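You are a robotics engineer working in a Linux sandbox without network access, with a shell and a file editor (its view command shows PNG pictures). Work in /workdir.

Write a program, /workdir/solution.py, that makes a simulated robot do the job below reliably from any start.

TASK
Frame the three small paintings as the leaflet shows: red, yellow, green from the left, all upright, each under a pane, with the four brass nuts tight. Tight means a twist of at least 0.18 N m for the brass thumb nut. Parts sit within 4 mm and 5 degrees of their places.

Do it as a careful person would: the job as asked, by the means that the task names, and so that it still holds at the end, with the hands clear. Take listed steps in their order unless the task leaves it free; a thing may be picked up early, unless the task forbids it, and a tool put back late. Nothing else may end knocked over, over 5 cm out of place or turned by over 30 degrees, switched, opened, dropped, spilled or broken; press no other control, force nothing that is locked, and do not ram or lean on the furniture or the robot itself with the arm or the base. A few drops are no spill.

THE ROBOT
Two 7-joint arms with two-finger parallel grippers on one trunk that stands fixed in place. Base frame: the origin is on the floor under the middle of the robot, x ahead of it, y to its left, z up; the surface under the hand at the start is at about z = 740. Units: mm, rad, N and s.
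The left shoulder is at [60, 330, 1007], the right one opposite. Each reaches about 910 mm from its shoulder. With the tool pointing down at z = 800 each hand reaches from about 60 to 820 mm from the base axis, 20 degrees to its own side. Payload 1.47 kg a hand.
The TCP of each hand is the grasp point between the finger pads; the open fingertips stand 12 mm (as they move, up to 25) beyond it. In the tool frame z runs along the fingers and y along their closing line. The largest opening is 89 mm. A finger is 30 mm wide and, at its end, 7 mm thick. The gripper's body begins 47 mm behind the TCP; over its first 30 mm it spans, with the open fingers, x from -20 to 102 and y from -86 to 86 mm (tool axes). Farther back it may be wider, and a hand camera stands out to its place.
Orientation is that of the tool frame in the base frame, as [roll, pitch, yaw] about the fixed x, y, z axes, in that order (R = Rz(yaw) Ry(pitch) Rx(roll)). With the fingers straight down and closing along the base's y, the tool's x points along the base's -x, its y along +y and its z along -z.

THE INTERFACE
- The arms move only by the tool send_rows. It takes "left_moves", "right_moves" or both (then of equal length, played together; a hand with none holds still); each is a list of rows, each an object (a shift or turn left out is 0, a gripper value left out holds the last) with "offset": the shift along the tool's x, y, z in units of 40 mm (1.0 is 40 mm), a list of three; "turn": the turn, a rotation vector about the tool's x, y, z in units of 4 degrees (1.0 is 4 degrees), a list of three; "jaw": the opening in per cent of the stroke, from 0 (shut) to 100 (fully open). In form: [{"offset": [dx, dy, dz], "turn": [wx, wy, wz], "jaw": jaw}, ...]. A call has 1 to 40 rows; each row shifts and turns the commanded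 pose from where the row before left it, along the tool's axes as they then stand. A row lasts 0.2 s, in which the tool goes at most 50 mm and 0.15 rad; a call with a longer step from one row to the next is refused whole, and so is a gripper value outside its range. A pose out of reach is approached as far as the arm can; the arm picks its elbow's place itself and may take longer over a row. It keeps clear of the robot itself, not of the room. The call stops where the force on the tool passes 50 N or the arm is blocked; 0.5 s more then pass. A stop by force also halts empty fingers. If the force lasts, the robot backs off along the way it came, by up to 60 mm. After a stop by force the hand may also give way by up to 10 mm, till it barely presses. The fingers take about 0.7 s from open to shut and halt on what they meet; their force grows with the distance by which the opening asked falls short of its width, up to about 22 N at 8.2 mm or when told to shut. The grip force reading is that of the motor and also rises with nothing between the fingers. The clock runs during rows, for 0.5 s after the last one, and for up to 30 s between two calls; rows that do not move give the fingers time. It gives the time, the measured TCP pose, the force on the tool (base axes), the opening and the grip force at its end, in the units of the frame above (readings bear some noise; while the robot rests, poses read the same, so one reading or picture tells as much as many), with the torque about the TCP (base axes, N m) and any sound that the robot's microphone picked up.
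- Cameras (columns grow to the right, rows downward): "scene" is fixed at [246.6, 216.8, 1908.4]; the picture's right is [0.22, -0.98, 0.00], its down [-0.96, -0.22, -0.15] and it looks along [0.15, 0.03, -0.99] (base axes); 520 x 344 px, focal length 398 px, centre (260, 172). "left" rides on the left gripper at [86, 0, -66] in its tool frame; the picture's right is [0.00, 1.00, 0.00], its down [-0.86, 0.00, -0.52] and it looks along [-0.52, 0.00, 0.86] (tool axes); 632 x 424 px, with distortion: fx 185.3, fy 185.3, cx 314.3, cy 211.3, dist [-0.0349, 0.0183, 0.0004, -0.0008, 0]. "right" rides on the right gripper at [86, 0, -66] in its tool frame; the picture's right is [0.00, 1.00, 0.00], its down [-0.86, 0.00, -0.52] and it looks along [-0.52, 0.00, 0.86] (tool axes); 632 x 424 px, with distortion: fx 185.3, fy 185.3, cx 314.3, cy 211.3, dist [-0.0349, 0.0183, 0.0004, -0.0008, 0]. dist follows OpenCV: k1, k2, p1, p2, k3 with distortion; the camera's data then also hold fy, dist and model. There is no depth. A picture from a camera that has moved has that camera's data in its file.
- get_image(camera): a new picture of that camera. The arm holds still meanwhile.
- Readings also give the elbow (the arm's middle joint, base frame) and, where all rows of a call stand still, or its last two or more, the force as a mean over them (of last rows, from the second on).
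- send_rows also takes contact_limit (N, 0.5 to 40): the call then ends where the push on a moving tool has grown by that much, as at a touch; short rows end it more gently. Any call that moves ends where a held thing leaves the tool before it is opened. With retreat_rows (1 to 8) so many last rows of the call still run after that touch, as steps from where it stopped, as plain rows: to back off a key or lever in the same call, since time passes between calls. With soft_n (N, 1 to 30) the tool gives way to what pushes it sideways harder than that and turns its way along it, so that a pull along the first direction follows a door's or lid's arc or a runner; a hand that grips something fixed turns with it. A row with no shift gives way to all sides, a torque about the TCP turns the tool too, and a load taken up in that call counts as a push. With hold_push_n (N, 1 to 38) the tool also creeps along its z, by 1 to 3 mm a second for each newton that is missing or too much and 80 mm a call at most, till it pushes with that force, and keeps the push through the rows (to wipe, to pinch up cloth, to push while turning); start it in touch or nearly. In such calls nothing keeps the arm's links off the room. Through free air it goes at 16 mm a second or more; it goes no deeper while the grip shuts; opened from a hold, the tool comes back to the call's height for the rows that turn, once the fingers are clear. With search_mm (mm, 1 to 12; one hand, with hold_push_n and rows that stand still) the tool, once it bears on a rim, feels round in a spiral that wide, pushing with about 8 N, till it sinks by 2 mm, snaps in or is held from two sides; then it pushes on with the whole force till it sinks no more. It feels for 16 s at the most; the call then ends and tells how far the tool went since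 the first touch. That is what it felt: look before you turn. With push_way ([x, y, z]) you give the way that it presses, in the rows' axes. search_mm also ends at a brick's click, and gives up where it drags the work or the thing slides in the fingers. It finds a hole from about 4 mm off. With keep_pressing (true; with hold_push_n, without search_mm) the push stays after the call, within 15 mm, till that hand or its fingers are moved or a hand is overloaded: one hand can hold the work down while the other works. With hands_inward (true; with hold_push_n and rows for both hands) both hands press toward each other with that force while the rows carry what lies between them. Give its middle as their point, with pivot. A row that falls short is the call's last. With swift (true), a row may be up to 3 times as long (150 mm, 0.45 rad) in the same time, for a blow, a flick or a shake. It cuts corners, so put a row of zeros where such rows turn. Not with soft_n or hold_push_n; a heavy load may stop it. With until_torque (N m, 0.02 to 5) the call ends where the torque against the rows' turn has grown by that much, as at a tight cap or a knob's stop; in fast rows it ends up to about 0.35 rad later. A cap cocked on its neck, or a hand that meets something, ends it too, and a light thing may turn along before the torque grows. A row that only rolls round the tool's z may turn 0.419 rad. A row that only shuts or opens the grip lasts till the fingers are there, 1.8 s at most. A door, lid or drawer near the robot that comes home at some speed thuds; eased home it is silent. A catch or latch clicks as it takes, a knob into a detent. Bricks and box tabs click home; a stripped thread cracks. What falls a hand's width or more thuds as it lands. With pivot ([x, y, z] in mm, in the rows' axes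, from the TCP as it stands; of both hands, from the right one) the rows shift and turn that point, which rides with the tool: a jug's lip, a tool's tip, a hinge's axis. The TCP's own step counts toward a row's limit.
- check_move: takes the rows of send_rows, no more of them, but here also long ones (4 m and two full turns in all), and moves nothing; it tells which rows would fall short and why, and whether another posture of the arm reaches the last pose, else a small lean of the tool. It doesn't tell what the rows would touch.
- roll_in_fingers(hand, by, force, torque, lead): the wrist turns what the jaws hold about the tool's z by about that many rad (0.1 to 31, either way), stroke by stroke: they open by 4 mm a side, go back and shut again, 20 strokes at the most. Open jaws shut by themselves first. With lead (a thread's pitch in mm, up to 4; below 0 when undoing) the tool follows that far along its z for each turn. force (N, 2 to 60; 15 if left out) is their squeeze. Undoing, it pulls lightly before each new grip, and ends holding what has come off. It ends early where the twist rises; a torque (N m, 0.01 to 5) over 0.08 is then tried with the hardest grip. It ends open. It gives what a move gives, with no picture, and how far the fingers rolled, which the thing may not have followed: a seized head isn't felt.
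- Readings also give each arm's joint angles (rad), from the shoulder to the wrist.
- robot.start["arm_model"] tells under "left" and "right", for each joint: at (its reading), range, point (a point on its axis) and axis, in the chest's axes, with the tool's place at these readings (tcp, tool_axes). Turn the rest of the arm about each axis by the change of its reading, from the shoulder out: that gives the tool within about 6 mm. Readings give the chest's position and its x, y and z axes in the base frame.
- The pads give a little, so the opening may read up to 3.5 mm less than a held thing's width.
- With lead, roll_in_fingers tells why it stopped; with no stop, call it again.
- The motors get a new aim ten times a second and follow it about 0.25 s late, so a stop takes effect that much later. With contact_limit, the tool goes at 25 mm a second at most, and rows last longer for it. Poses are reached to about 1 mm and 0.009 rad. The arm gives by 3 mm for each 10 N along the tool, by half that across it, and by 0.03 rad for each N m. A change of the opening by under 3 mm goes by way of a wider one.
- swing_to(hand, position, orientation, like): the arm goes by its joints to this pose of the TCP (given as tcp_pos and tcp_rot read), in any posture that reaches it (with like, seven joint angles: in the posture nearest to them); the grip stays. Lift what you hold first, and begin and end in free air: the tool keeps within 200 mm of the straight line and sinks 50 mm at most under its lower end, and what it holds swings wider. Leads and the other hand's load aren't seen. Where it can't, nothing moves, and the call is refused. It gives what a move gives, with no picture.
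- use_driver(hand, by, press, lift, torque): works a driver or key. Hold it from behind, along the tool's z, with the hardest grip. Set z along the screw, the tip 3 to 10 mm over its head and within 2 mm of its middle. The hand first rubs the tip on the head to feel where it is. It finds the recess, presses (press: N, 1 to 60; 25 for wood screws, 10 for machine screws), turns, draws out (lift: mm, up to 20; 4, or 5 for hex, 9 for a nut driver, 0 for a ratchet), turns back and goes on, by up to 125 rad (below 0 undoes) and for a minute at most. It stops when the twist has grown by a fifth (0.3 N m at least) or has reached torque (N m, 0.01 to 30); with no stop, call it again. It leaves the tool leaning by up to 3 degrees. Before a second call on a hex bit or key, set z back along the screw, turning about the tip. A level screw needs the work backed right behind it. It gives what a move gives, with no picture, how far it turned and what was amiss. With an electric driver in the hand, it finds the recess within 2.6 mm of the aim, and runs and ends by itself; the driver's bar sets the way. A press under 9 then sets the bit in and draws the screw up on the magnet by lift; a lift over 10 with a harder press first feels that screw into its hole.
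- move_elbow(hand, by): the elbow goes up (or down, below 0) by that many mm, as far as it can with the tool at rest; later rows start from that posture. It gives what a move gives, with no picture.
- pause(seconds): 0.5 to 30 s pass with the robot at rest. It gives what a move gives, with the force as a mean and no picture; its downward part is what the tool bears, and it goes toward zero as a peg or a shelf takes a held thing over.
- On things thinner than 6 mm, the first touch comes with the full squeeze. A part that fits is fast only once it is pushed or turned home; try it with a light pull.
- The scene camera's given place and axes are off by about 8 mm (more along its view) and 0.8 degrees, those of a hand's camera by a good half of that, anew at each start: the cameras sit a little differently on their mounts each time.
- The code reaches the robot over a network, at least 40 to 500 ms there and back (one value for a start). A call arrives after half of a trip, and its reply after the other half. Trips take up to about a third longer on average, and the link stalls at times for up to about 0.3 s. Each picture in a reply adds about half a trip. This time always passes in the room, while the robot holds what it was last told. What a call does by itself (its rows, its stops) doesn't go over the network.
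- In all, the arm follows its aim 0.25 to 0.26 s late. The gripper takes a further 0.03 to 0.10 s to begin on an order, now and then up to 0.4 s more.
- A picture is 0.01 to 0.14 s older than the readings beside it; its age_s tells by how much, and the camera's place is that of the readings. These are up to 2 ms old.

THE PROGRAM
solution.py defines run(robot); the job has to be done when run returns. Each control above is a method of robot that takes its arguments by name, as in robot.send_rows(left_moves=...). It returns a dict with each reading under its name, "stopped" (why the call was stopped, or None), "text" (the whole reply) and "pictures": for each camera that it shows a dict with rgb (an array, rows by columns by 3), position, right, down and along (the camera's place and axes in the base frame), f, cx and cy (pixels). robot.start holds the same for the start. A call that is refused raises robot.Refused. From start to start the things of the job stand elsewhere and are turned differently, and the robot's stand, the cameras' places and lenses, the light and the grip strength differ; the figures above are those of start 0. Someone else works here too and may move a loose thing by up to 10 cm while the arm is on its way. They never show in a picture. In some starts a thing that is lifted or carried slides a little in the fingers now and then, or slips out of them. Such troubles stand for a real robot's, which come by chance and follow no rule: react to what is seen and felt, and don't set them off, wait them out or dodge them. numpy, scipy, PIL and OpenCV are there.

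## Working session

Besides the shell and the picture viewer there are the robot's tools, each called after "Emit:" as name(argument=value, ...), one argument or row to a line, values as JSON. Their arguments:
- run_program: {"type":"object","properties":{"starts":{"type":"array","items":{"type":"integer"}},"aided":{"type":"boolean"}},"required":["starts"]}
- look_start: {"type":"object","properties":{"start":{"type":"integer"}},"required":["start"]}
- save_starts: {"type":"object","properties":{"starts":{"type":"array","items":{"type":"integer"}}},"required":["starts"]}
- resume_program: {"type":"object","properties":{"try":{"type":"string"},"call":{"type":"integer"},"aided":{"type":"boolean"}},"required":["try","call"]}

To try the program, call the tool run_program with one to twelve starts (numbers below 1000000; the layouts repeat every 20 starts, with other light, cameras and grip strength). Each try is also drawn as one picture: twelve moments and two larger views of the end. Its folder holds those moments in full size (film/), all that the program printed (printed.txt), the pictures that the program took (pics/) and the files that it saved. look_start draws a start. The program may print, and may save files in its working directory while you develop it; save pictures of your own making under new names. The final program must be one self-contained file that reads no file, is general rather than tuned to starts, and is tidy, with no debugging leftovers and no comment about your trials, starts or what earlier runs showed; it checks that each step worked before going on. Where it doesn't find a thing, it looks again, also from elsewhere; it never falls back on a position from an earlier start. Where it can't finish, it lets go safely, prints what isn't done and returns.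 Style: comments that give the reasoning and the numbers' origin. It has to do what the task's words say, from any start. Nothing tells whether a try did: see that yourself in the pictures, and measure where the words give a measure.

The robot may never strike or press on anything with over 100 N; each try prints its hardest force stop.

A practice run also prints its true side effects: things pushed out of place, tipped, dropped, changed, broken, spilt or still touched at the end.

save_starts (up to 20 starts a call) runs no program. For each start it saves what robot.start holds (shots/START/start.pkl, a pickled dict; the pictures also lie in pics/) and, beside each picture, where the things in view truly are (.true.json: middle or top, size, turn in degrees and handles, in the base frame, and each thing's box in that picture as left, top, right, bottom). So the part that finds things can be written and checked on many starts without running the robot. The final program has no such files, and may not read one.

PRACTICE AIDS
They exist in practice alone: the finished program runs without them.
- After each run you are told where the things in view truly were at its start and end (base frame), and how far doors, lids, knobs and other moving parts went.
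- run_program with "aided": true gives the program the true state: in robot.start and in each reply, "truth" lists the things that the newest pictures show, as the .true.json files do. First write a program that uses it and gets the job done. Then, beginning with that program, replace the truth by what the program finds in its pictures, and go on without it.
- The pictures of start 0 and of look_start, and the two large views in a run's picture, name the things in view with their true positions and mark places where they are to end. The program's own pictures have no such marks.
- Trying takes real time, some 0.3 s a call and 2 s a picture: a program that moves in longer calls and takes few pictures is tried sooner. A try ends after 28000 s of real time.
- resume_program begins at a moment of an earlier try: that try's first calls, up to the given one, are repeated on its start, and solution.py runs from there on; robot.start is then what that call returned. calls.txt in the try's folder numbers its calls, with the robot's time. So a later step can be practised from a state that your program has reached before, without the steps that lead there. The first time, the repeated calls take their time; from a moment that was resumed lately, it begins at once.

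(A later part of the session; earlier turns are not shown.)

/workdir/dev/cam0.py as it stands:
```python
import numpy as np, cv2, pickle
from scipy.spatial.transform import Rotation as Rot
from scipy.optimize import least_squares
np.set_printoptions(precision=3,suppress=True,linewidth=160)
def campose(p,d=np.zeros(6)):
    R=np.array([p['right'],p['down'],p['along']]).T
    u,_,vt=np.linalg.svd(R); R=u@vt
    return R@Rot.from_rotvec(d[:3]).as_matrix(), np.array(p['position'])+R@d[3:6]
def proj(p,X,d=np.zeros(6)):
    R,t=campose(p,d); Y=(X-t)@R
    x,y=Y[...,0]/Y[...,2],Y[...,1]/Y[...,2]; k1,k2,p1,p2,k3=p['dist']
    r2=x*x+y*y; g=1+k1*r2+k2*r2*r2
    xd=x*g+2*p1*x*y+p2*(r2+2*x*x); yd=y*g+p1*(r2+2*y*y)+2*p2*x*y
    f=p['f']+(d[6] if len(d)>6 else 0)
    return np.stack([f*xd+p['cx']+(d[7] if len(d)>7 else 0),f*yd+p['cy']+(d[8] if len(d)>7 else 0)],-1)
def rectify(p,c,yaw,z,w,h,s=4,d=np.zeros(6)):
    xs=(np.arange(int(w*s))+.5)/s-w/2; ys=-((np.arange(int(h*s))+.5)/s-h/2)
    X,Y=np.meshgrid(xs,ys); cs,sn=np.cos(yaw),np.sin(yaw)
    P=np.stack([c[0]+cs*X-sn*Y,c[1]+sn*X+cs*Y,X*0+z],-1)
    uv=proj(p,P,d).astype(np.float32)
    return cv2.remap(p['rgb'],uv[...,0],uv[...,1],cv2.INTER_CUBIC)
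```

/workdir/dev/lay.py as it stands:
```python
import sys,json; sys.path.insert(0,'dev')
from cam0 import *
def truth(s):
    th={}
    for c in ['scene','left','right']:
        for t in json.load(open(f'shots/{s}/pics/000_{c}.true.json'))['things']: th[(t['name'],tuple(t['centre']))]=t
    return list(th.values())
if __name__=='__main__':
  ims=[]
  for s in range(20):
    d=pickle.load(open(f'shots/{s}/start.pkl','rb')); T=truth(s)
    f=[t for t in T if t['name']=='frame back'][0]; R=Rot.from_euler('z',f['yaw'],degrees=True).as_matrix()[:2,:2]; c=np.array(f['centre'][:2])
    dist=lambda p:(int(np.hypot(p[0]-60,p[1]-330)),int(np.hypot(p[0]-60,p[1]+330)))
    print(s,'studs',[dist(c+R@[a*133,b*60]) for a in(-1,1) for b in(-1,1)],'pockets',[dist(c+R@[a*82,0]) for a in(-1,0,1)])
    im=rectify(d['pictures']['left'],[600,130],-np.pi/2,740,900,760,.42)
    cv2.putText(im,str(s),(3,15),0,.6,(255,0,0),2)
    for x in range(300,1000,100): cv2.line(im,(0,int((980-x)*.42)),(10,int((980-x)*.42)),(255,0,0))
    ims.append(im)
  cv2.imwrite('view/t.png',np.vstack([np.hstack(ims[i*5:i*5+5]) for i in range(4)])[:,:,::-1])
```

```bash
cd /workdir; cat dev/geo1.py; echo ------; cat dev/geo2.py; echo ------; cat dev/geo3.py
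```

```text
import sys; sys.path.insert(0,'dev')
from cam0 import *
from scipy.ndimage import map_coordinates
S=pickle.load(open('runs/005_start0/shots.pkl','rb'))
def rect_pts(cx,cy,w,h,z,sign,step=3):
    P=[];N=[]
    for nx,ny in((1,0),(-1,0),(0,1),(0,-1)):
        L=h if nx else w
        ts=np.linspace(-L/2+3,L/2-3,max(2,int(L/step)))
        for t in ts:
            P.append([cx+nx*w/2+(0 if nx else t),cy+ny*h/2+(t if nx else 0),z]); N.append([sign*nx,sign*ny,0])
    return np.array(P),np.array(N,float)
def toworld(P,pose):
    R=Rot.from_euler('z',pose[3]).as_matrix(); return P@R.T+pose[:3],R
def measure(pic,X,N,d,r,gam=1.0):
    uv=proj(pic,X,d); T=np.cross(N,[0,0,1]); t=proj(pic,X+T*.5,d)-uv; t/=np.linalg.norm(t,axis=1)[:,None]
    n=np.c_[t[:,1],-t[:,0]]; o=proj(pic,X+N*.5,d)-uv; n*=np.sign((n*o).sum(1))[:,None]
    s=np.arange(-r-2,r+2.01,.25)
    g=((pic['rgb'].astype(float)/255)**gam).mean(2)*255
    pr=0
    for k in(-1,0,1):
        q=uv[:,None]+n[:,None]*s[None,:,None]+k*t[:,None]
        pr=pr+map_coordinates(g,[q[...,1],q[...,0]],order=3,mode='nearest')/3
    e=pr[:,:-6]-pr[:,6:]; ss=s[3:-3]
    i=np.clip(e.argmax(1),2,len(ss)-3); a=np.arange(len(i))
    y0,y1,y2=e[a,i-2],e[a,i],e[a,i+2]
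    off=ss[i]+.5*np.clip((y0-y2)/(2*(y0-2*y1+y2)-1e-9),-1,1)
    ok=(y1>25)&(uv[:,0]>8)&(uv[:,0]<624)&(uv[:,1]>8)&(uv[:,1]<416)
    return uv+n*off[:,None],n,ok,pr,s
def mount(g):
    W,H,w,h,p=g
    parts=[rect_pts(0,0,290,144,0,1)]+[rect_pts(k*82,0,46,70,0,-1) for k in(-1,0,1)]
    P=np.vstack([a for a,b in parts]);N=np.vstack([b for a,b in parts])
    idx=np.concatenate([[i]*len(a) for i,(a,b) in enumerate(parts)])
    P=P.copy()
    o=idx==0
    P[o]+=N[o]*np.array([(W-290)/2,(H-144)/2,0]); P[~o]-=N[~o]*np.array([(w-46)/2,(h-70)/2,0]); P[~o,0]+=(idx[~o]-2)*(p-82)
    return P,N
for gam in(1.0,2.2):
  for mode in ('6','6+z','9+z'):
    x=np.r_[np.zeros(9),484,445,758,np.radians(2.5),0,46,70,82]
    pics=[s['pic'] for s in S[:21] if s['name'] in('mount','long')]
    def geo(x): return [290+x[13],144+x[13],*x[14:]]
    for r in(9,5,3,2,2):
        P,N=mount(geo(x)); X,R=toworld(P,x[9:13]); Nw=N@R.T; M=[]
        for p in pics:
            c=campose(p,x[:6])[1]
            v=c-X; occl=((v*Nw).sum(1)/np.linalg.norm(v,axis=1))<0.02
            front=((X-c)@campose(p)[0][:,2])>50
            m,n,ok,_,_=measure(p,X,Nw,x[:9],r,gam); ok&=occl&front&(m[:,1]<245); M.append((m,n,ok))
        free=np.ones(len(x),bool)
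        if mode!='9+z': free[6:9]=False
        if mode=='6': free[11]=False
        def res(y):
            z=x.copy(); z[free]=y
            P,N=mount(geo(z)); X,R=toworld(P,z[9:13])
            return np.concatenate([((proj(p,X[ok],z[:9])-m[ok])*n[ok]).sum(1) for p,(m,n,ok) in zip(pics,M)])
        o=least_squares(res,x[free],loss='cauchy',f_scale=max(.2,r/10),x_scale='jac'); x[free]=o.x
    print(gam,mode,'rot deg',np.degrees(x[:3]),'t',x[3:6],'f',x[6:9],'pose',x[9:12],np.degrees(x[12]).round(2),'geo',x[13:],'mad',(1.48*np.median(abs(o.fun))).round(3),len(o.fun))
------
exec(open('dev/geo1.py').read().split('for gam in')[0])
def cal(pics,objs,gam,pp,freef=False,freez=False):
    x=np.r_[np.zeros(7),pp,pp,np.concatenate([o[1] for o in objs])]
    for r in(9,5,3,2,2):
        M=[]
        for k,(PN,_) in enumerate(objs):
          X,R=toworld(PN[0],x[9+4*k:13+4*k]); Nw=PN[1]@R.T
          for p in pics:
            c=campose(p,x[:6])[1]
            v=c-X; occl=((v*Nw).sum(1)/np.linalg.norm(v,axis=1))<0.02
            front=((X-c)@campose(p)[0][:,2])>50
            m,n,ok,_,_=measure(p,X,Nw,x[:9],r,gam); ok&=occl&front&(m[:,1]<245); M.append((k,p,m,n,ok))
        free=np.ones(len(x),bool); free[6:9]=freef; free[11::4]=freez
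        def res(y):
            z=x.copy(); z[free]=y
            return np.concatenate([((proj(p,toworld(objs[k][0][0][ok],z[9+4*k:13+4*k])[0],z[:9])-m[ok])*n[ok]).sum(1) for k,p,m,n,ok in M])
        o=least_squares(res,x[free],loss='cauchy',f_scale=max(.2,r/10),x_scale='jac'); x[free]=o.x
    y=x[9:].reshape(-1,4).copy(); y[:,3]=np.degrees(y[:,3])
    print(gam,pp,'rot deg',np.degrees(x[:3]),'t',x[3:6],'f',x[6:9],'pose',y.ravel(),'mad',(1.48*np.median(abs(o.fun))).round(3),len(o.fun))
    return x
pl=[s['pic'] for s in S[:21] if s['name'] in('mount','long')]
pr=[s['pic'] for s in S if s['name'] in('paint',)]
ol=[(mount([290,144,46,70,82]),[484,445,758,np.radians(2.5)])]
orr=[(rect_pts(0,0,52,76,0,1),[490,y,760,np.radians(-91)]) for y in(-33,-120,-207)]
if __name__=='__main__':
  for pp in (0,-.5):
    xl=cal(pl,ol,1.5,pp); cal(pl,ol,1.5,pp,freez=True)
    xr=cal(pr,orr,1.5,pp); cal(pr,orr,1.5,pp,freez=True)
  cal(pl,ol,1.5,pp,True); cal(pr,orr,1.5,pp,True)
  pickle.dump({'left':xl[:9],'right':xr[:9]},open('dev/cal0.pkl','wb'))
  D={'left':xl[:9],'right':xr[:9]}
  ims=[rectify(S[i]['pic'],[493.5,168.5],np.radians(5),764,320,170,3,D['left']) for i in (12,13,15,16)]
  cv2.imwrite('view/t.png',np.vstack([np.hstack(ims[:2]),np.hstack(ims[2:4])])[:,:,::-1])
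------
exec(open('dev/geo1.py').read().split('for gam in')[0])
D=pickle.load(open('dev/cal0.pkl','rb'))
pics=[s['pic'] for s in S[12:17]]; d=D['left']
def model(g):
    W,H,w,h,p,cw,cl,zt,zf=g
    P=[];N=[];K=[]
    def seg(a,b,z,n,k,cnt):
        for t in np.linspace(.15,.85,cnt): P.append([*(np.array(a)*(1-t)+np.array(b)*t),z]); N.append([*n,0]); K.append(k)
    for sx in(-1,1):
        seg((sx*W/2,-H/2),(sx*W/2,H/2),zt,(-sx,0),0,20); seg((-W/2,sx*H/2),(W/2,sx*H/2),zt,(0,-sx),0,40)
    for z,k in((zt,1),(zf,2)):
      for s in(-1,1):
        for c in(-p,0,p):
            seg((c-w/2,s*h/2),(c+w/2,s*h/2),z,(0,s),k,10)
            for sx in(-1,1): seg((c+sx*w/2,s*cw/2),(c+sx*w/2,s*h/2),z,(sx,0),k,5)
        for sx in(-1,1): seg((sx*w/2,s*cw/2),(sx*(p-w/2),s*cw/2),z,(0,s),k,5)
        seg((s*cl/2,-cw/2),(s*cl/2,cw/2),z,(s,0),k,5)
    return np.array(P),np.array(N,float),np.array(K)
x=np.r_[493.5,168.3,np.radians(5),54,78,82,28,242,763.5,753]
for r in(3,2,2):
    P,N,K=model([290,144,*x[3:]]); X,R=toworld(P,np.r_[x[:2],0,x[2]]); Nw=N@R.T; M=[]
    for p in pics:
        v=campose(p,d)[1]-X; f=(v*Nw).sum(1)/np.linalg.norm(v,axis=1)
        m,n,ok,_,_=measure(p,X,Nw,d,r,1.5); ok&=np.where(K==2,f<-.15,f>0)&(m[:,1]<245); M.append((m,n,ok))
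    def res(z):
        X,R=toworld(model([290,144,*z[3:]])[0],np.r_[z[:2],0,z[2]])
        return np.concatenate([((proj(p,X[ok],d)-m[ok])*n[ok]).sum(1) for p,(m,n,ok) in zip(pics,M)])
    o=least_squares(res,x,loss='cauchy',f_scale=.2,x_scale='jac'); x=o.x
print(x,np.degrees(x[2]),1.48*np.median(abs(o.fun)))
def grid(im,s,step=10):
    im=im.copy(); h,w=im.shape[:2]
    for k in range(-30,31):
        cv2.line(im,(int(w/2+k*step*s),0),(int(w/2+k*step*s),8),(0,0,255),1); cv2.line(im,(0,int(h/2+k*step*s)),(8,int(h/2+k*step*s)),(0,0,255),1)
    return im
R=Rot.from_euler('z',x[2]).as_matrix()
rows=[]
for z in(764,790):
    row=[]
    for i,(sx,sy) in ((12,(-1,-1)),(12,(1,-1)),(13,(-1,1)),(16,(1,1)),(16,(-1,1)),(14,(1,-1))):
        c=np.r_[x[:2],0]+R@np.array([sx*133,sy*60,0])
        im=rectify(S[i]['pic'],c,x[2],z,30,30,10,d); cv2.circle(im,(150,150),25,(0,0,255),1); cv2.circle(im,(150,150),30,(0,255,255),1); row.append(im)
    rows.append(np.hstack(row))
row=[]
R=Rot.from_euler('z',2.75,degrees=True).as_matrix()
for i,(sx,sy) in ((0,(-1,1)),(1,(-1,-1)),(2,(1,1)),(4,(1,-1)),(5,(-1,1)),(5,(1,1))):
    c=np.r_[483.55,444.02,0]+R@np.array([sx*133,sy*60,0])
    im=rectify(S[i]['pic'],c,np.radians(2.75),758,30,30,10,d); cv2.circle(im,(150,150),40,(0,0,255),1); row.append(im)
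rows.append(np.hstack(row))
cv2.imwrite('view/t.png',np.vstack(rows)[:,:,::-1])
```

View /workdir/start0/pics/000_scene.png

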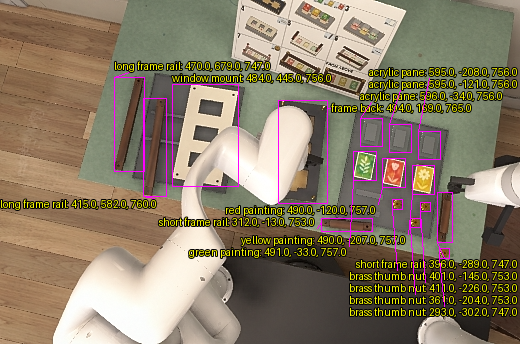

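View /workdir/start0/pics/000_left.png

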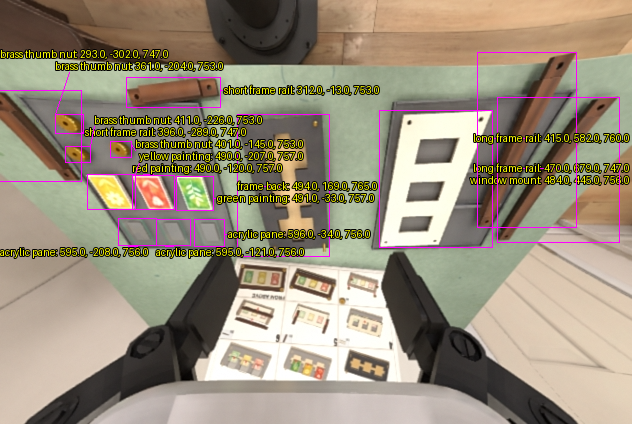

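View /workdir/start0/pics/000_right.png

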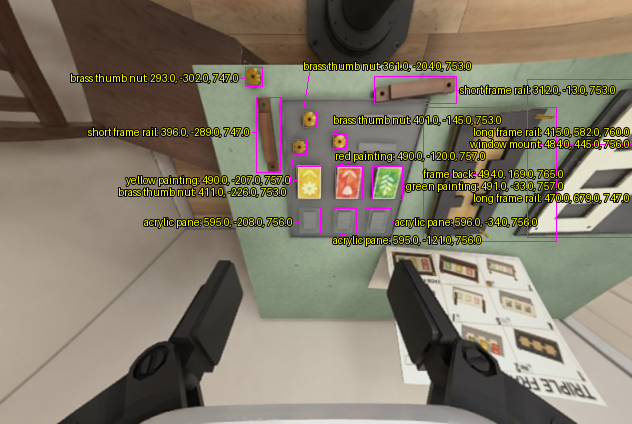

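```bash
cd /workdir; python dev/lay.py; python -c "
import sys; sys.path.insert(0,'dev')
from lay import *
for t in truth(0): print(t)
"
```

```text
0 studs [(568, 800), (608, 728), (317, 622), (384, 526)] pockets [(538, 722), (462, 661), (390, 605)]
1 studs [(524, 785), (643, 869), (619, 612), (723, 716)] pockets [(592, 791), (614, 737), (646, 690)]
2 studs [(562, 715), (570, 611), (297, 640), (312, 520)] pockets [(512, 639), (431, 608), (349, 588)]
3 studs [(519, 541), (430, 600), (712, 792), (650, 833)] pockets [(508, 613), (570, 687), (636, 763)]
4 studs [(396, 454), (296, 539), (572, 680), (508, 739)] pockets [(375, 532), (432, 596), (496, 664)]
5 studs [(401, 593), (428, 713), (667, 670), (683, 778)] pockets [(460, 659), (541, 676), (622, 703)]
6 studs [(649, 783), (686, 709), (394, 609), (451, 511)] pockets [(617, 705), (540, 644), (465, 589)]
7 studs [(481, 678), (596, 763), (621, 513), (713, 621)] pockets [(555, 685), (591, 634), (635, 590)]
8 studs [(423, 562), (347, 641), (637, 792), (589, 850)] pockets [(423, 639), (492, 705), (564, 775)]
9 studs [(423, 773), (543, 843), (503, 566), (607, 658)] pockets [(486, 765), (502, 703), (531, 644)]
10 studs [(531, 603), (490, 693), (778, 815), (751, 883)] pockets [(555, 682), (634, 742), (713, 806)]
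11 studs [(483, 631), (454, 728), (738, 828), (719, 903)] pockets [(515, 710), (595, 765), (675, 825)]
12 studs [(440, 818), (560, 897), (522, 631), (627, 732)] pockets [(504, 819), (521, 762), (550, 710)]
13 studs [(508, 825), (628, 903), (573, 634), (682, 731)] pockets [(570, 825), (583, 766), (607, 712)]
14 studs [(642, 663), (555, 553), (514, 798), (401, 709)] pockets [(563, 629), (515, 671), (476, 719)]
15 studs [(456, 837), (575, 906), (501, 627), (612, 717)] pockets [(513, 829), (519, 766), (538, 706)]
16 studs [(549, 726), (597, 651), (307, 560), (385, 458)] pockets [(524, 648), (451, 589), (383, 537)]
17 studs [(507, 790), (545, 711), (253, 627), (322, 525)] pockets [(475, 711), (399, 654), (326, 603)]
18 studs [(458, 744), (577, 821), (559, 554), (661, 653)] pockets [(526, 743), (549, 685), (583, 632)]
19 studs [(520, 800), (640, 873), (582, 599), (692, 694)] pockets [(582, 795), (594, 734), (617, 678)]
{'name': 'frame back', 'centre': [494.0, 169.0, 765.0], 'size': [290.0, 144.0, 50.0], 'yaw': -175.0, 'tilt': 0, 'foot_top_z': [740.0, 790.0], 'box': [423, 107, 556, 241]}
{'name': 'red painting', 'centre': [490.0, -120.0, 757.0], 'size': [52.0, 76.0, 6.0], 'yaw': -91.0, 'tilt': 0, 'foot_top_z': [754.0, 760.0], 'box': [335, 166, 362, 199]}
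{'name': 'acrylic pane', 'centre': [596.0, -34.0, 756.0], 'size': [52.0, 76.0, 4.0], 'yaw': -91.0, 'tilt': 0, 'foot_top_z': [754.0, 758.0], 'box': [365, 208, 391, 233]}
{'name': 'yellow painting', 'centre': [490.0, -207.0, 757.0], 'size': [52.0, 76.0, 6.0], 'yaw': -91.0, 'tilt': 0, 'foot_top_z': [754.0, 760.0], 'box': [297, 166, 321, 199]}
{'name': 'acrylic pane', 'centre': [595.0, -121.0, 756.0], 'size': [52.0, 76.0, 4.0], 'yaw': -91.0, 'tilt': 0, 'foot_top_z': [754.0, 758.0], 'box': [333, 208, 356, 233]}
{'name': 'green painting', 'centre': [491.0, -33.0, 757.0], 'size': [52.0, 76.0, 6.0], 'yaw': -91.0, 'tilt': 0, 'foot_top_z': [754.0, 760.0], 'box': [372, 166, 402, 199]}
{'name': 'acrylic pane', 'centre': [595.0, -208.0, 756.0], 'size': [52.0, 76.0, 4.0], 'yaw': -91.0, 'tilt': 0, 'foot_top_z': [754.0, 758.0], 'box': [299, 207, 320, 233]}
{'name': 'window mount', 'centre': [484.0, 445.0, 756.0], 'size': [290.0, 144.0, 4.0], 'yaw': 3.0, 'tilt': 0, 'foot_top_z': [754.0, 758.0], 'box': [527, 79, 781, 237]}
{'name': 'short frame rail', 'centre': [312.0, -13.0, 753.0], 'size': [144.0, 24.0, 14.0], 'yaw': 97.0, 'tilt': 17, 'foot_top_z': [740.0, 766.0], 'box': [374, 76, 456, 103]}
{'name': 'long frame rail', 'centre': [470.0, 679.0, 747.0], 'size': [290.0, 24.0, 14.0], 'yaw': 2.0, 'tilt': 0, 'foot_top_z': [740.0, 754.0], 'box': [665, 160, 767, 229]}
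{'name': 'short frame rail', 'centre': [396.0, -289.0, 747.0], 'size': [144.0, 24.0, 14.0], 'yaw': 2.0, 'tilt': 0, 'foot_top_z': [740.0, 754.0], 'box': [256, 97, 280, 172]}
{'name': 'long frame rail', 'centre': [415.0, 582.0, 760.0], 'size': [290.0, 24.0, 14.0], 'yaw': 6.0, 'tilt': 2, 'foot_top_z': [749.0, 772.0], 'box': [658, 120, 773, 213]}
{'name': 'brass thumb nut', 'centre': [401.0, -145.0, 753.0], 'size': [26.0, 25.0, 14.0], 'yaw': -78.0, 'tilt': 0, 'foot_top_z': [746.0, 760.0], 'box': [333, 134, 346, 148]}
{'name': 'brass thumb nut', 'centre': [411.0, -226.0, 753.0], 'size': [26.0, 25.0, 14.0], 'yaw': 89.0, 'tilt': 0, 'foot_top_z': [746.0, 760.0], 'box': [293, 139, 306, 154]}
{'name': 'brass thumb nut', 'centre': [361.0, -204.0, 753.0], 'size': [26.0, 25.0, 14.0], 'yaw': -68.0, 'tilt': 0, 'foot_top_z': [746.0, 760.0], 'box': [303, 111, 316, 127]}
{'name': 'brass thumb nut', 'centre': [293.0, -302.0, 747.0], 'size': [26.0, 25.0, 14.0], 'yaw': 44.0, 'tilt': 0, 'foot_top_z': [740.0, 754.0], 'box': [245, 67, 262, 86]}
```

View /workdir/view/t.png

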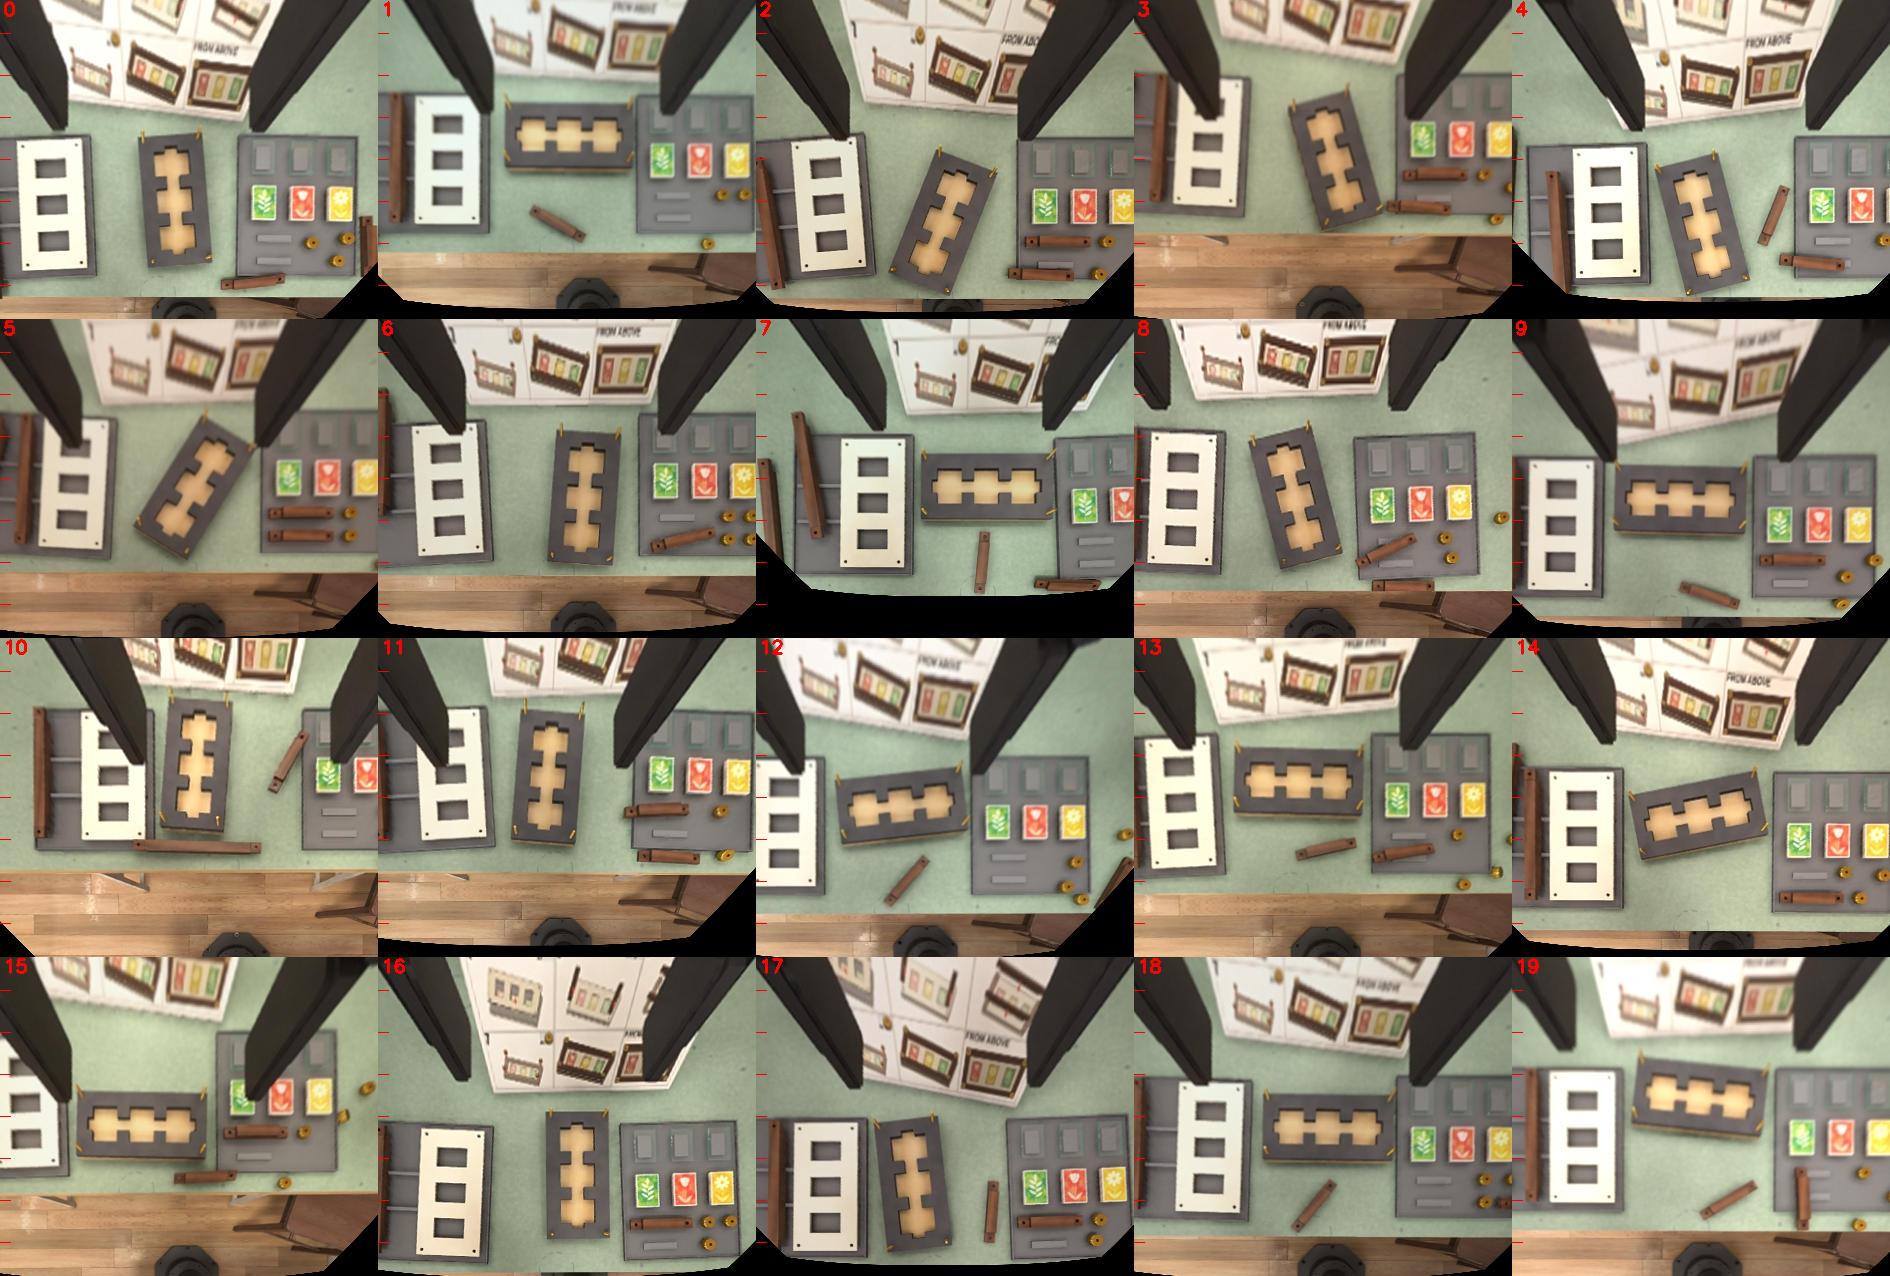

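View /workdir/view/leaf0.png

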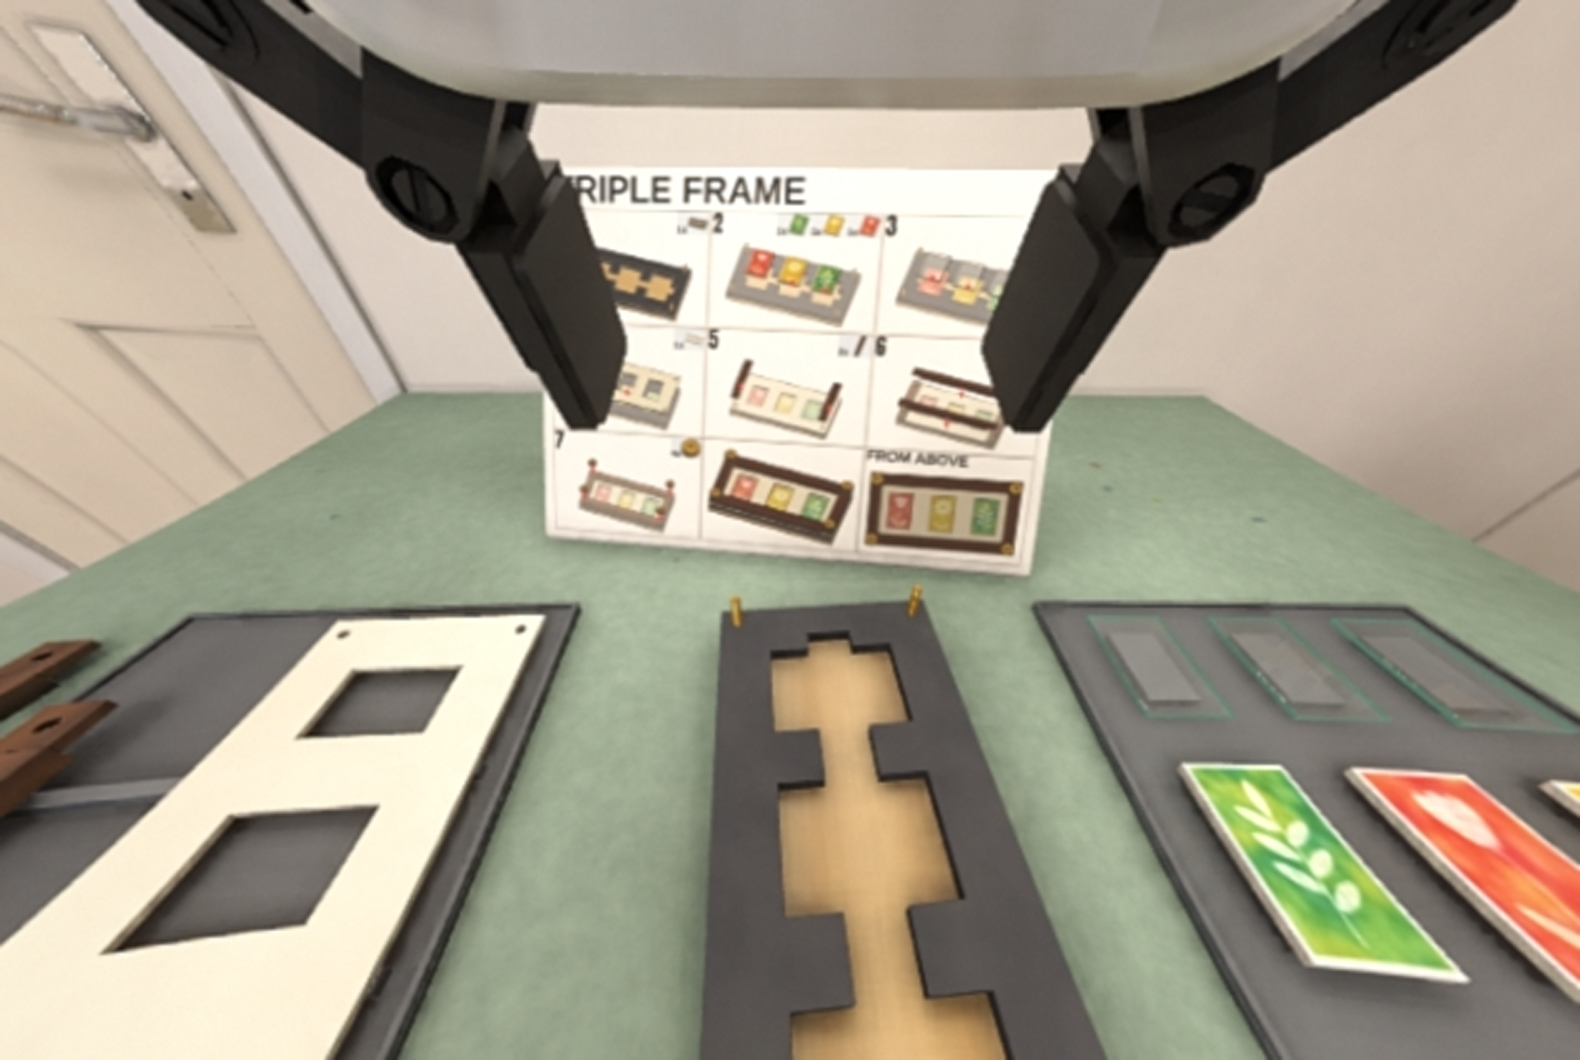

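```bash
cd /workdir; python -c "
import sys; sys.path.insert(0,'dev')
from lay import *
for s in range(20):
    T=truth(s); o=[]
    for n,k in (('frame back','F'),('window mount','M'),('green painting','G'),('yellow painting','Y'),('long frame rail','L'),('short frame rail','S'),('brass thumb nut','N')):
        for t in T:
            if t['name']==n: o.append('%s(%d,%d,%d;%d%s)'%(k,*t['centre'],t['yaw'],'/%d'%t['tilt'] if t['tilt'] else ''))
    print(s,' '.join(o))
print({t['name'] for s in range(20) for t in truth(s)})
print(json.load(open('shots/0/pics/000_left.true.json')).keys())
"
```

```text
0 F(494,169,765;-175) M(484,445,756;3) G(491,-33,757;-91) Y(490,-207,757;-91) L(470,679,747;2) L(415,582,760;6/2) S(312,-13,753;97/17) S(396,-289,747;2) N(401,-145,753;-78) N(411,-226,753;89) N(361,-204,753;-68) N(293,-302,747;44)
1 F(640,126,765;-90) M(585,403,756;0) G(585,-88,757;-90) Y(585,-262,757;-90) L(585,510,761;0) L(521,610,754;11/12) S(578,-344,747;-2) S(442,153,747;61) N(507,-230,753;90) N(507,-282,753;90) N(393,-201,747;-42) N(469,-358,747;131)
2 F(447,140,765;159) M(489,395,756;5) G(485,-88,757;-90) Y(485,-262,757;-90) L(443,522,761;-170) L(499,617,753;-9/8) S(407,-120,757;-90) S(333,-82,757;-92) N(407,-230,753;90) N(376,-386,747;-159) N(334,-211,753;2/3) N(308,-350,747;-108)
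3 F(587,112,765;16) M(632,405,756;-3) G(635,-88,757;-90) Y(635,-262,757;-90) L(637,512,761;-3) L(649,627,753;-17/8) S(557,-120,757;-90) S(481,-82,757;86) N(557,-230,753;90) N(673,-397,747;94) N(457,-264,747;-25) N(529,-295,753;-155)
4 F(442,128,765;14) M(471,344,756;2) G(485,-138,757;-90) Y(485,-312,757;-90) L(412,447,761;2/2) L(531,589,747;-3) S(467,-36,747;158) S(357,-118,757;-96) N(407,-280,753;90) N(533,-400,747;1) N(305,-312,747;-40) N(325,-375,750;-16/23)
5 F(561,125,765;-32) M(574,399,756;-3) G(585,-88,757;-90) Y(585,-262,757;-90) L(579,506,761;-3) L(577,600,756;162/14) S(507,-120,757;-90) S(455,-120,757;-90) N(507,-230,753;90) N(490,-367,747;-99) N(455,-230,753;90) N(390,-316,747;90)
6 F(546,94,765;176) M(568,399,756;3) G(585,-88,757;-90) Y(585,-262,757;-90) L(567,652,747;22) L(649,543,760;1/2) S(455,-130,757;-76) S(538,-365,752;136/5) N(507,-230,753;90) N(507,-282,753;90) N(455,-230,753;90) N(455,-282,753;90)
7 F(575,40,765;-90) M(540,296,756;0) G(533,-179,757;-88) Y(539,-353,757;-88) L(600,437,760;12/2) L(500,540,747;6) S(405,46,747;-5) S(354,-147,752;-91/28) N(460,-324,753;92) N(565,-473,747;86) N(408,-326,753;92) N(449,-484,747;-167)
8 F(533,194,765;14) M(531,449,756;-2) G(517,-1,757;-88) Y(525,-175,757;-88) L(535,555,761;-2) L(496,695,747;-165) S(417,-13,757;-64) S(337,-59,747;-90) N(445,-147,753;92) N(494,-284,747;-43) N(400,-162,753;-153) N(440,-358,747;-62)
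9 F(541,183,765;-91) M(483,452,756;-1) G(485,-38,757;-90) Y(485,-212,757;-90) L(484,559,761;-1) L(448,671,754;27/6) S(407,-70,757;-90) S(326,115,747;72) N(370,-189,753;-13) N(407,-252,753;-61/3) N(309,-184,750;-162/23) N(307,-306,747;-142)
10 F(656,113,765;-4) M(635,303,756;0) G(635,-188,757;-90) Y(635,-362,757;-90) L(473,109,752;90/3) L(635,462,761;0) S(546,-434,747;-1) S(672,-99,753;150/7) N(557,-330,753;90) N(557,-382,753;90) N(505,-330,753;90) N(442,-336,747;-57)
11 F(635,176,765;-4) M(643,395,756;4) G(645,-81,757;-92) Y(640,-255,757;-92) L(683,609,747;-174) L(633,554,761;4) S(564,-74,757;93) S(460,-111,747;87) N(563,-221,753;88) N(652,-382,747;-5) N(464,-236,750;161/22) N(535,-369,747;-51)
12 F(573,234,765;-84) M(535,503,756;0) G(535,12,757;-90) Y(535,-162,757;-90) L(551,595,761;179) L(598,713,747;178) S(403,220,747;139) S(393,-279,747;-32) N(443,-172,753;155) N(511,-299,747;-24) N(385,-148,753;178/3) N(357,-192,747;175)
13 F(626,187,765;-91) M(580,455,756;3) G(585,-38,757;-90) Y(585,-212,757;-90) L(575,561,761;3) L(540,696,748;-16/2) S(466,-54,757;-80/9) S(479,123,747;102) N(507,-180,753;90) N(500,-319,747;91) N(393,-199,747;73) N(421,-275,750;69/23)
14 F(539,140,765;101) M(492,405,756;0) G(485,-88,757;-90) Y(485,-262,757;-90) L(492,512,761;0) L(555,575,760;-6/2) S(492,-344,747;-178) S(355,-120,757;-90) N(414,-195,753;5) N(407,-282,753;90) N(355,-230,753;90) N(357,-358,747;-17)
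15 F(572,240,765;-91) M(627,505,756;1) G(635,12,757;-90) Y(635,-162,757;-90) L(625,612,761;1) L(713,686,759;-7/12) S(557,-20,757;-90) S(457,95,752;93/32) N(557,-130,753;90) N(596,-226,750;-146/23) N(443,-90,747;77) N(661,-284,747;-45)
16 F(454,109,765;-179) M(416,401,756;-2) G(420,-54,757;-88) Y(425,-228,757;-88) L(469,643,747;-178) L(422,560,761;-2) S(343,-89,757;-88) S(318,-369,747;-166) N(346,-199,753;92) N(348,-251,753;92) N(294,-200,753;92) N(255,-305,747;-85)
17 F(439,204,765;-174) M(435,403,756;0) G(431,-70,757;-88) Y(437,-244,757;-88) L(435,510,761;0) L(465,641,747;-9) S(354,-104,757;-88) S(377,24,747;176) N(358,-214,753;92) N(459,-343,747;30) N(313,-205,753;-79) N(372,-391,747;61)
18 F(571,127,765;-91) M(527,393,756;-1) G(535,-88,757;-90) Y(535,-262,757;-90) L(491,619,747;-179) L(531,552,761;-1) S(400,-331,755;-92/7) S(397,156,747;-39) N(457,-230,753;90) N(458,-295,753;37) N(405,-230,753;90) N(345,-361,747;114)
19 F(624,141,765;-96) M(535,403,756;0) G(535,-88,757;-90) Y(535,-262,757;-90) L(535,510,761;0) L(546,641,753;28/5) S(397,71,747;121) S(399,-92,757;-177) N(457,-230,753;90) N(380,-359,747;135) N(340,-227,747;-77) N(404,-300,753;128/3)
{'brass thumb nut', 'green painting', 'window mount', 'frame back', 'long frame rail', 'short frame rail', 'acrylic pane', 'red painting', 'yellow painting'}
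dict_keys(['time_s', 'things'])
```

```bash
cd /workdir; ls -la --time-style=full-iso runs/00[567]_start0 | head -50; tail -3 runs/006_start0/calls.txt; python -c "
import pickle,cv2,numpy as np
S=pickle.load(open('runs/006_start0/shots.pkl','rb')); print(list(S))
ks=[k for k in S if 'pane' in k][:5]+[k for k in S if k.endswith('_h') and 'pane' not in k][:4]
print(ks)
ims=[S[k]['rgb'] for k in ks]
while len(ims)<9: ims.append(ims[0]*0)
cv2.imwrite('view/t.png',np.vstack([np.hstack(ims[i*3:i*3+3]) for i in range(3)])[:,:,::-1])
"
```

```text
runs/005_start0:
total 37216
drwxr-xr-x 4 agent agent     4096 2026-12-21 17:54:43.548924851 +0000 .
drwxr-xr-x 8 agent agent     4096 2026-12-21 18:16:00.576959247 +0000 ..
-rw-r--r-- 1 agent agent     1831 1970-01-01 00:00:00.000000000 +0000 calls.txt
drwxr-xr-x 2 agent agent     4096 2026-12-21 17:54:43.492924849 +0000 film
-rw-r--r-- 1 agent agent  1681740 1970-01-01 00:00:00.000000000 +0000 film.png
drwxr-xr-x 2 agent agent     4096 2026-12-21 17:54:34.262876587 +0000 pics
-rw-r--r-- 1 agent agent     6459 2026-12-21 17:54:32.864924563 +0000 printed.txt
-rw-r--r-- 1 agent agent 36391686 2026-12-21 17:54:34.376924604 +0000 shots.pkl
-rw-r--r-- 1 agent agent     3569 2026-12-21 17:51:56.351349542 +0000 solution.py

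runs/006_start0:
total 29984
drwxr-xr-x 4 agent agent     4096 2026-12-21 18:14:36.132956972 +0000 .
drwxr-xr-x 8 agent agent     4096 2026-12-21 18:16:00.576959247 +0000 ..
-rw-r--r-- 1 agent agent     4779 1970-01-01 00:00:00.000000000 +0000 calls.txt
drwxr-xr-x 2 agent agent     4096 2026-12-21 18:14:36.020956969 +0000 film
-rw-r--r-- 1 agent agent  1692212 1970-01-01 00:00:00.000000000 +0000 film.png
drwxr-xr-x 2 agent agent     4096 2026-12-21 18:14:14.996997833 +0000 pics
-rw-r--r-- 1 agent agent    14367 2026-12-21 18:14:15.044956404 +0000 printed.txt
-rw-r--r-- 1 agent agent 28958194 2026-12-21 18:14:15.116956406 +0000 shots.pkl
-rw-r--r-- 1 agent agent     5000 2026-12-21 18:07:08.632060624 +0000 solution.py

runs/007_start0:
total 1448
drwxr-xr-x 4 agent agent    4096 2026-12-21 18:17:31.140961686 +0000 .
drwxr-xr-x 8 agent agent    4096 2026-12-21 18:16:00.576959247 +0000 ..
-rw-r--r-- 1 agent agent    1366 1970-01-01 00:00:00.000000000 +0000 calls.txt
drwxr-xr-x 2 agent agent    4096 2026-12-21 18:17:31.104961685 +0000 film
-rw-r--r-- 1 agent agent 1449204 1970-01-01 00:00:00.000000000 +0000 film.png
drwxr-xr-x 2 agent agent    4096 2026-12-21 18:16:02.205718495 +0000 pics
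-rw-r--r-- 1 agent agent    7585 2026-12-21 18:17:22.064961442 +0000 printed.txt
-rw-r--r-- 1 agent agent    3620 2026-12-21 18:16:00.584192066 +0000 solution.py
225 296.3 s get_image
226 344.8 s roll_in_fingers
227 344.9 s get_image
['green painting_g', 'green painting_h', 'green painting_p', 'green painting_d', 'green painting_e', 'red painting_g', 'red painting_h', 'red painting_p', 'red painting_d', 'red painting_e', 'acrylic pane_g', 'acrylic pane_h', 'acrylic pane_p', 'acrylic pane_d', 'acrylic pane_e', 'window mount_g', 'window mount_h', 'window mount_p', 'window mount_d', 'window mount_e', 'short frame rail_g', 'short frame rail_h', 'short frame rail_p', 'short frame rail_d', 'short frame rail_e', 'long frame rail_g', 'long frame rail_h', 'long frame rail_p', 'long frame rail_d', 'long frame rail_e', 'brass thumb nut_g', 'brass thumb nut_h', 'brass thumb nut_p', 'nut_on', 'nut0', 'nut1']
['acrylic pane_g', 'acrylic pane_h', 'acrylic pane_p', 'acrylic pane_d', 'acrylic pane_e', 'green painting_h', 'red painting_h', 'window mount_h', 'short frame rail_h']
```

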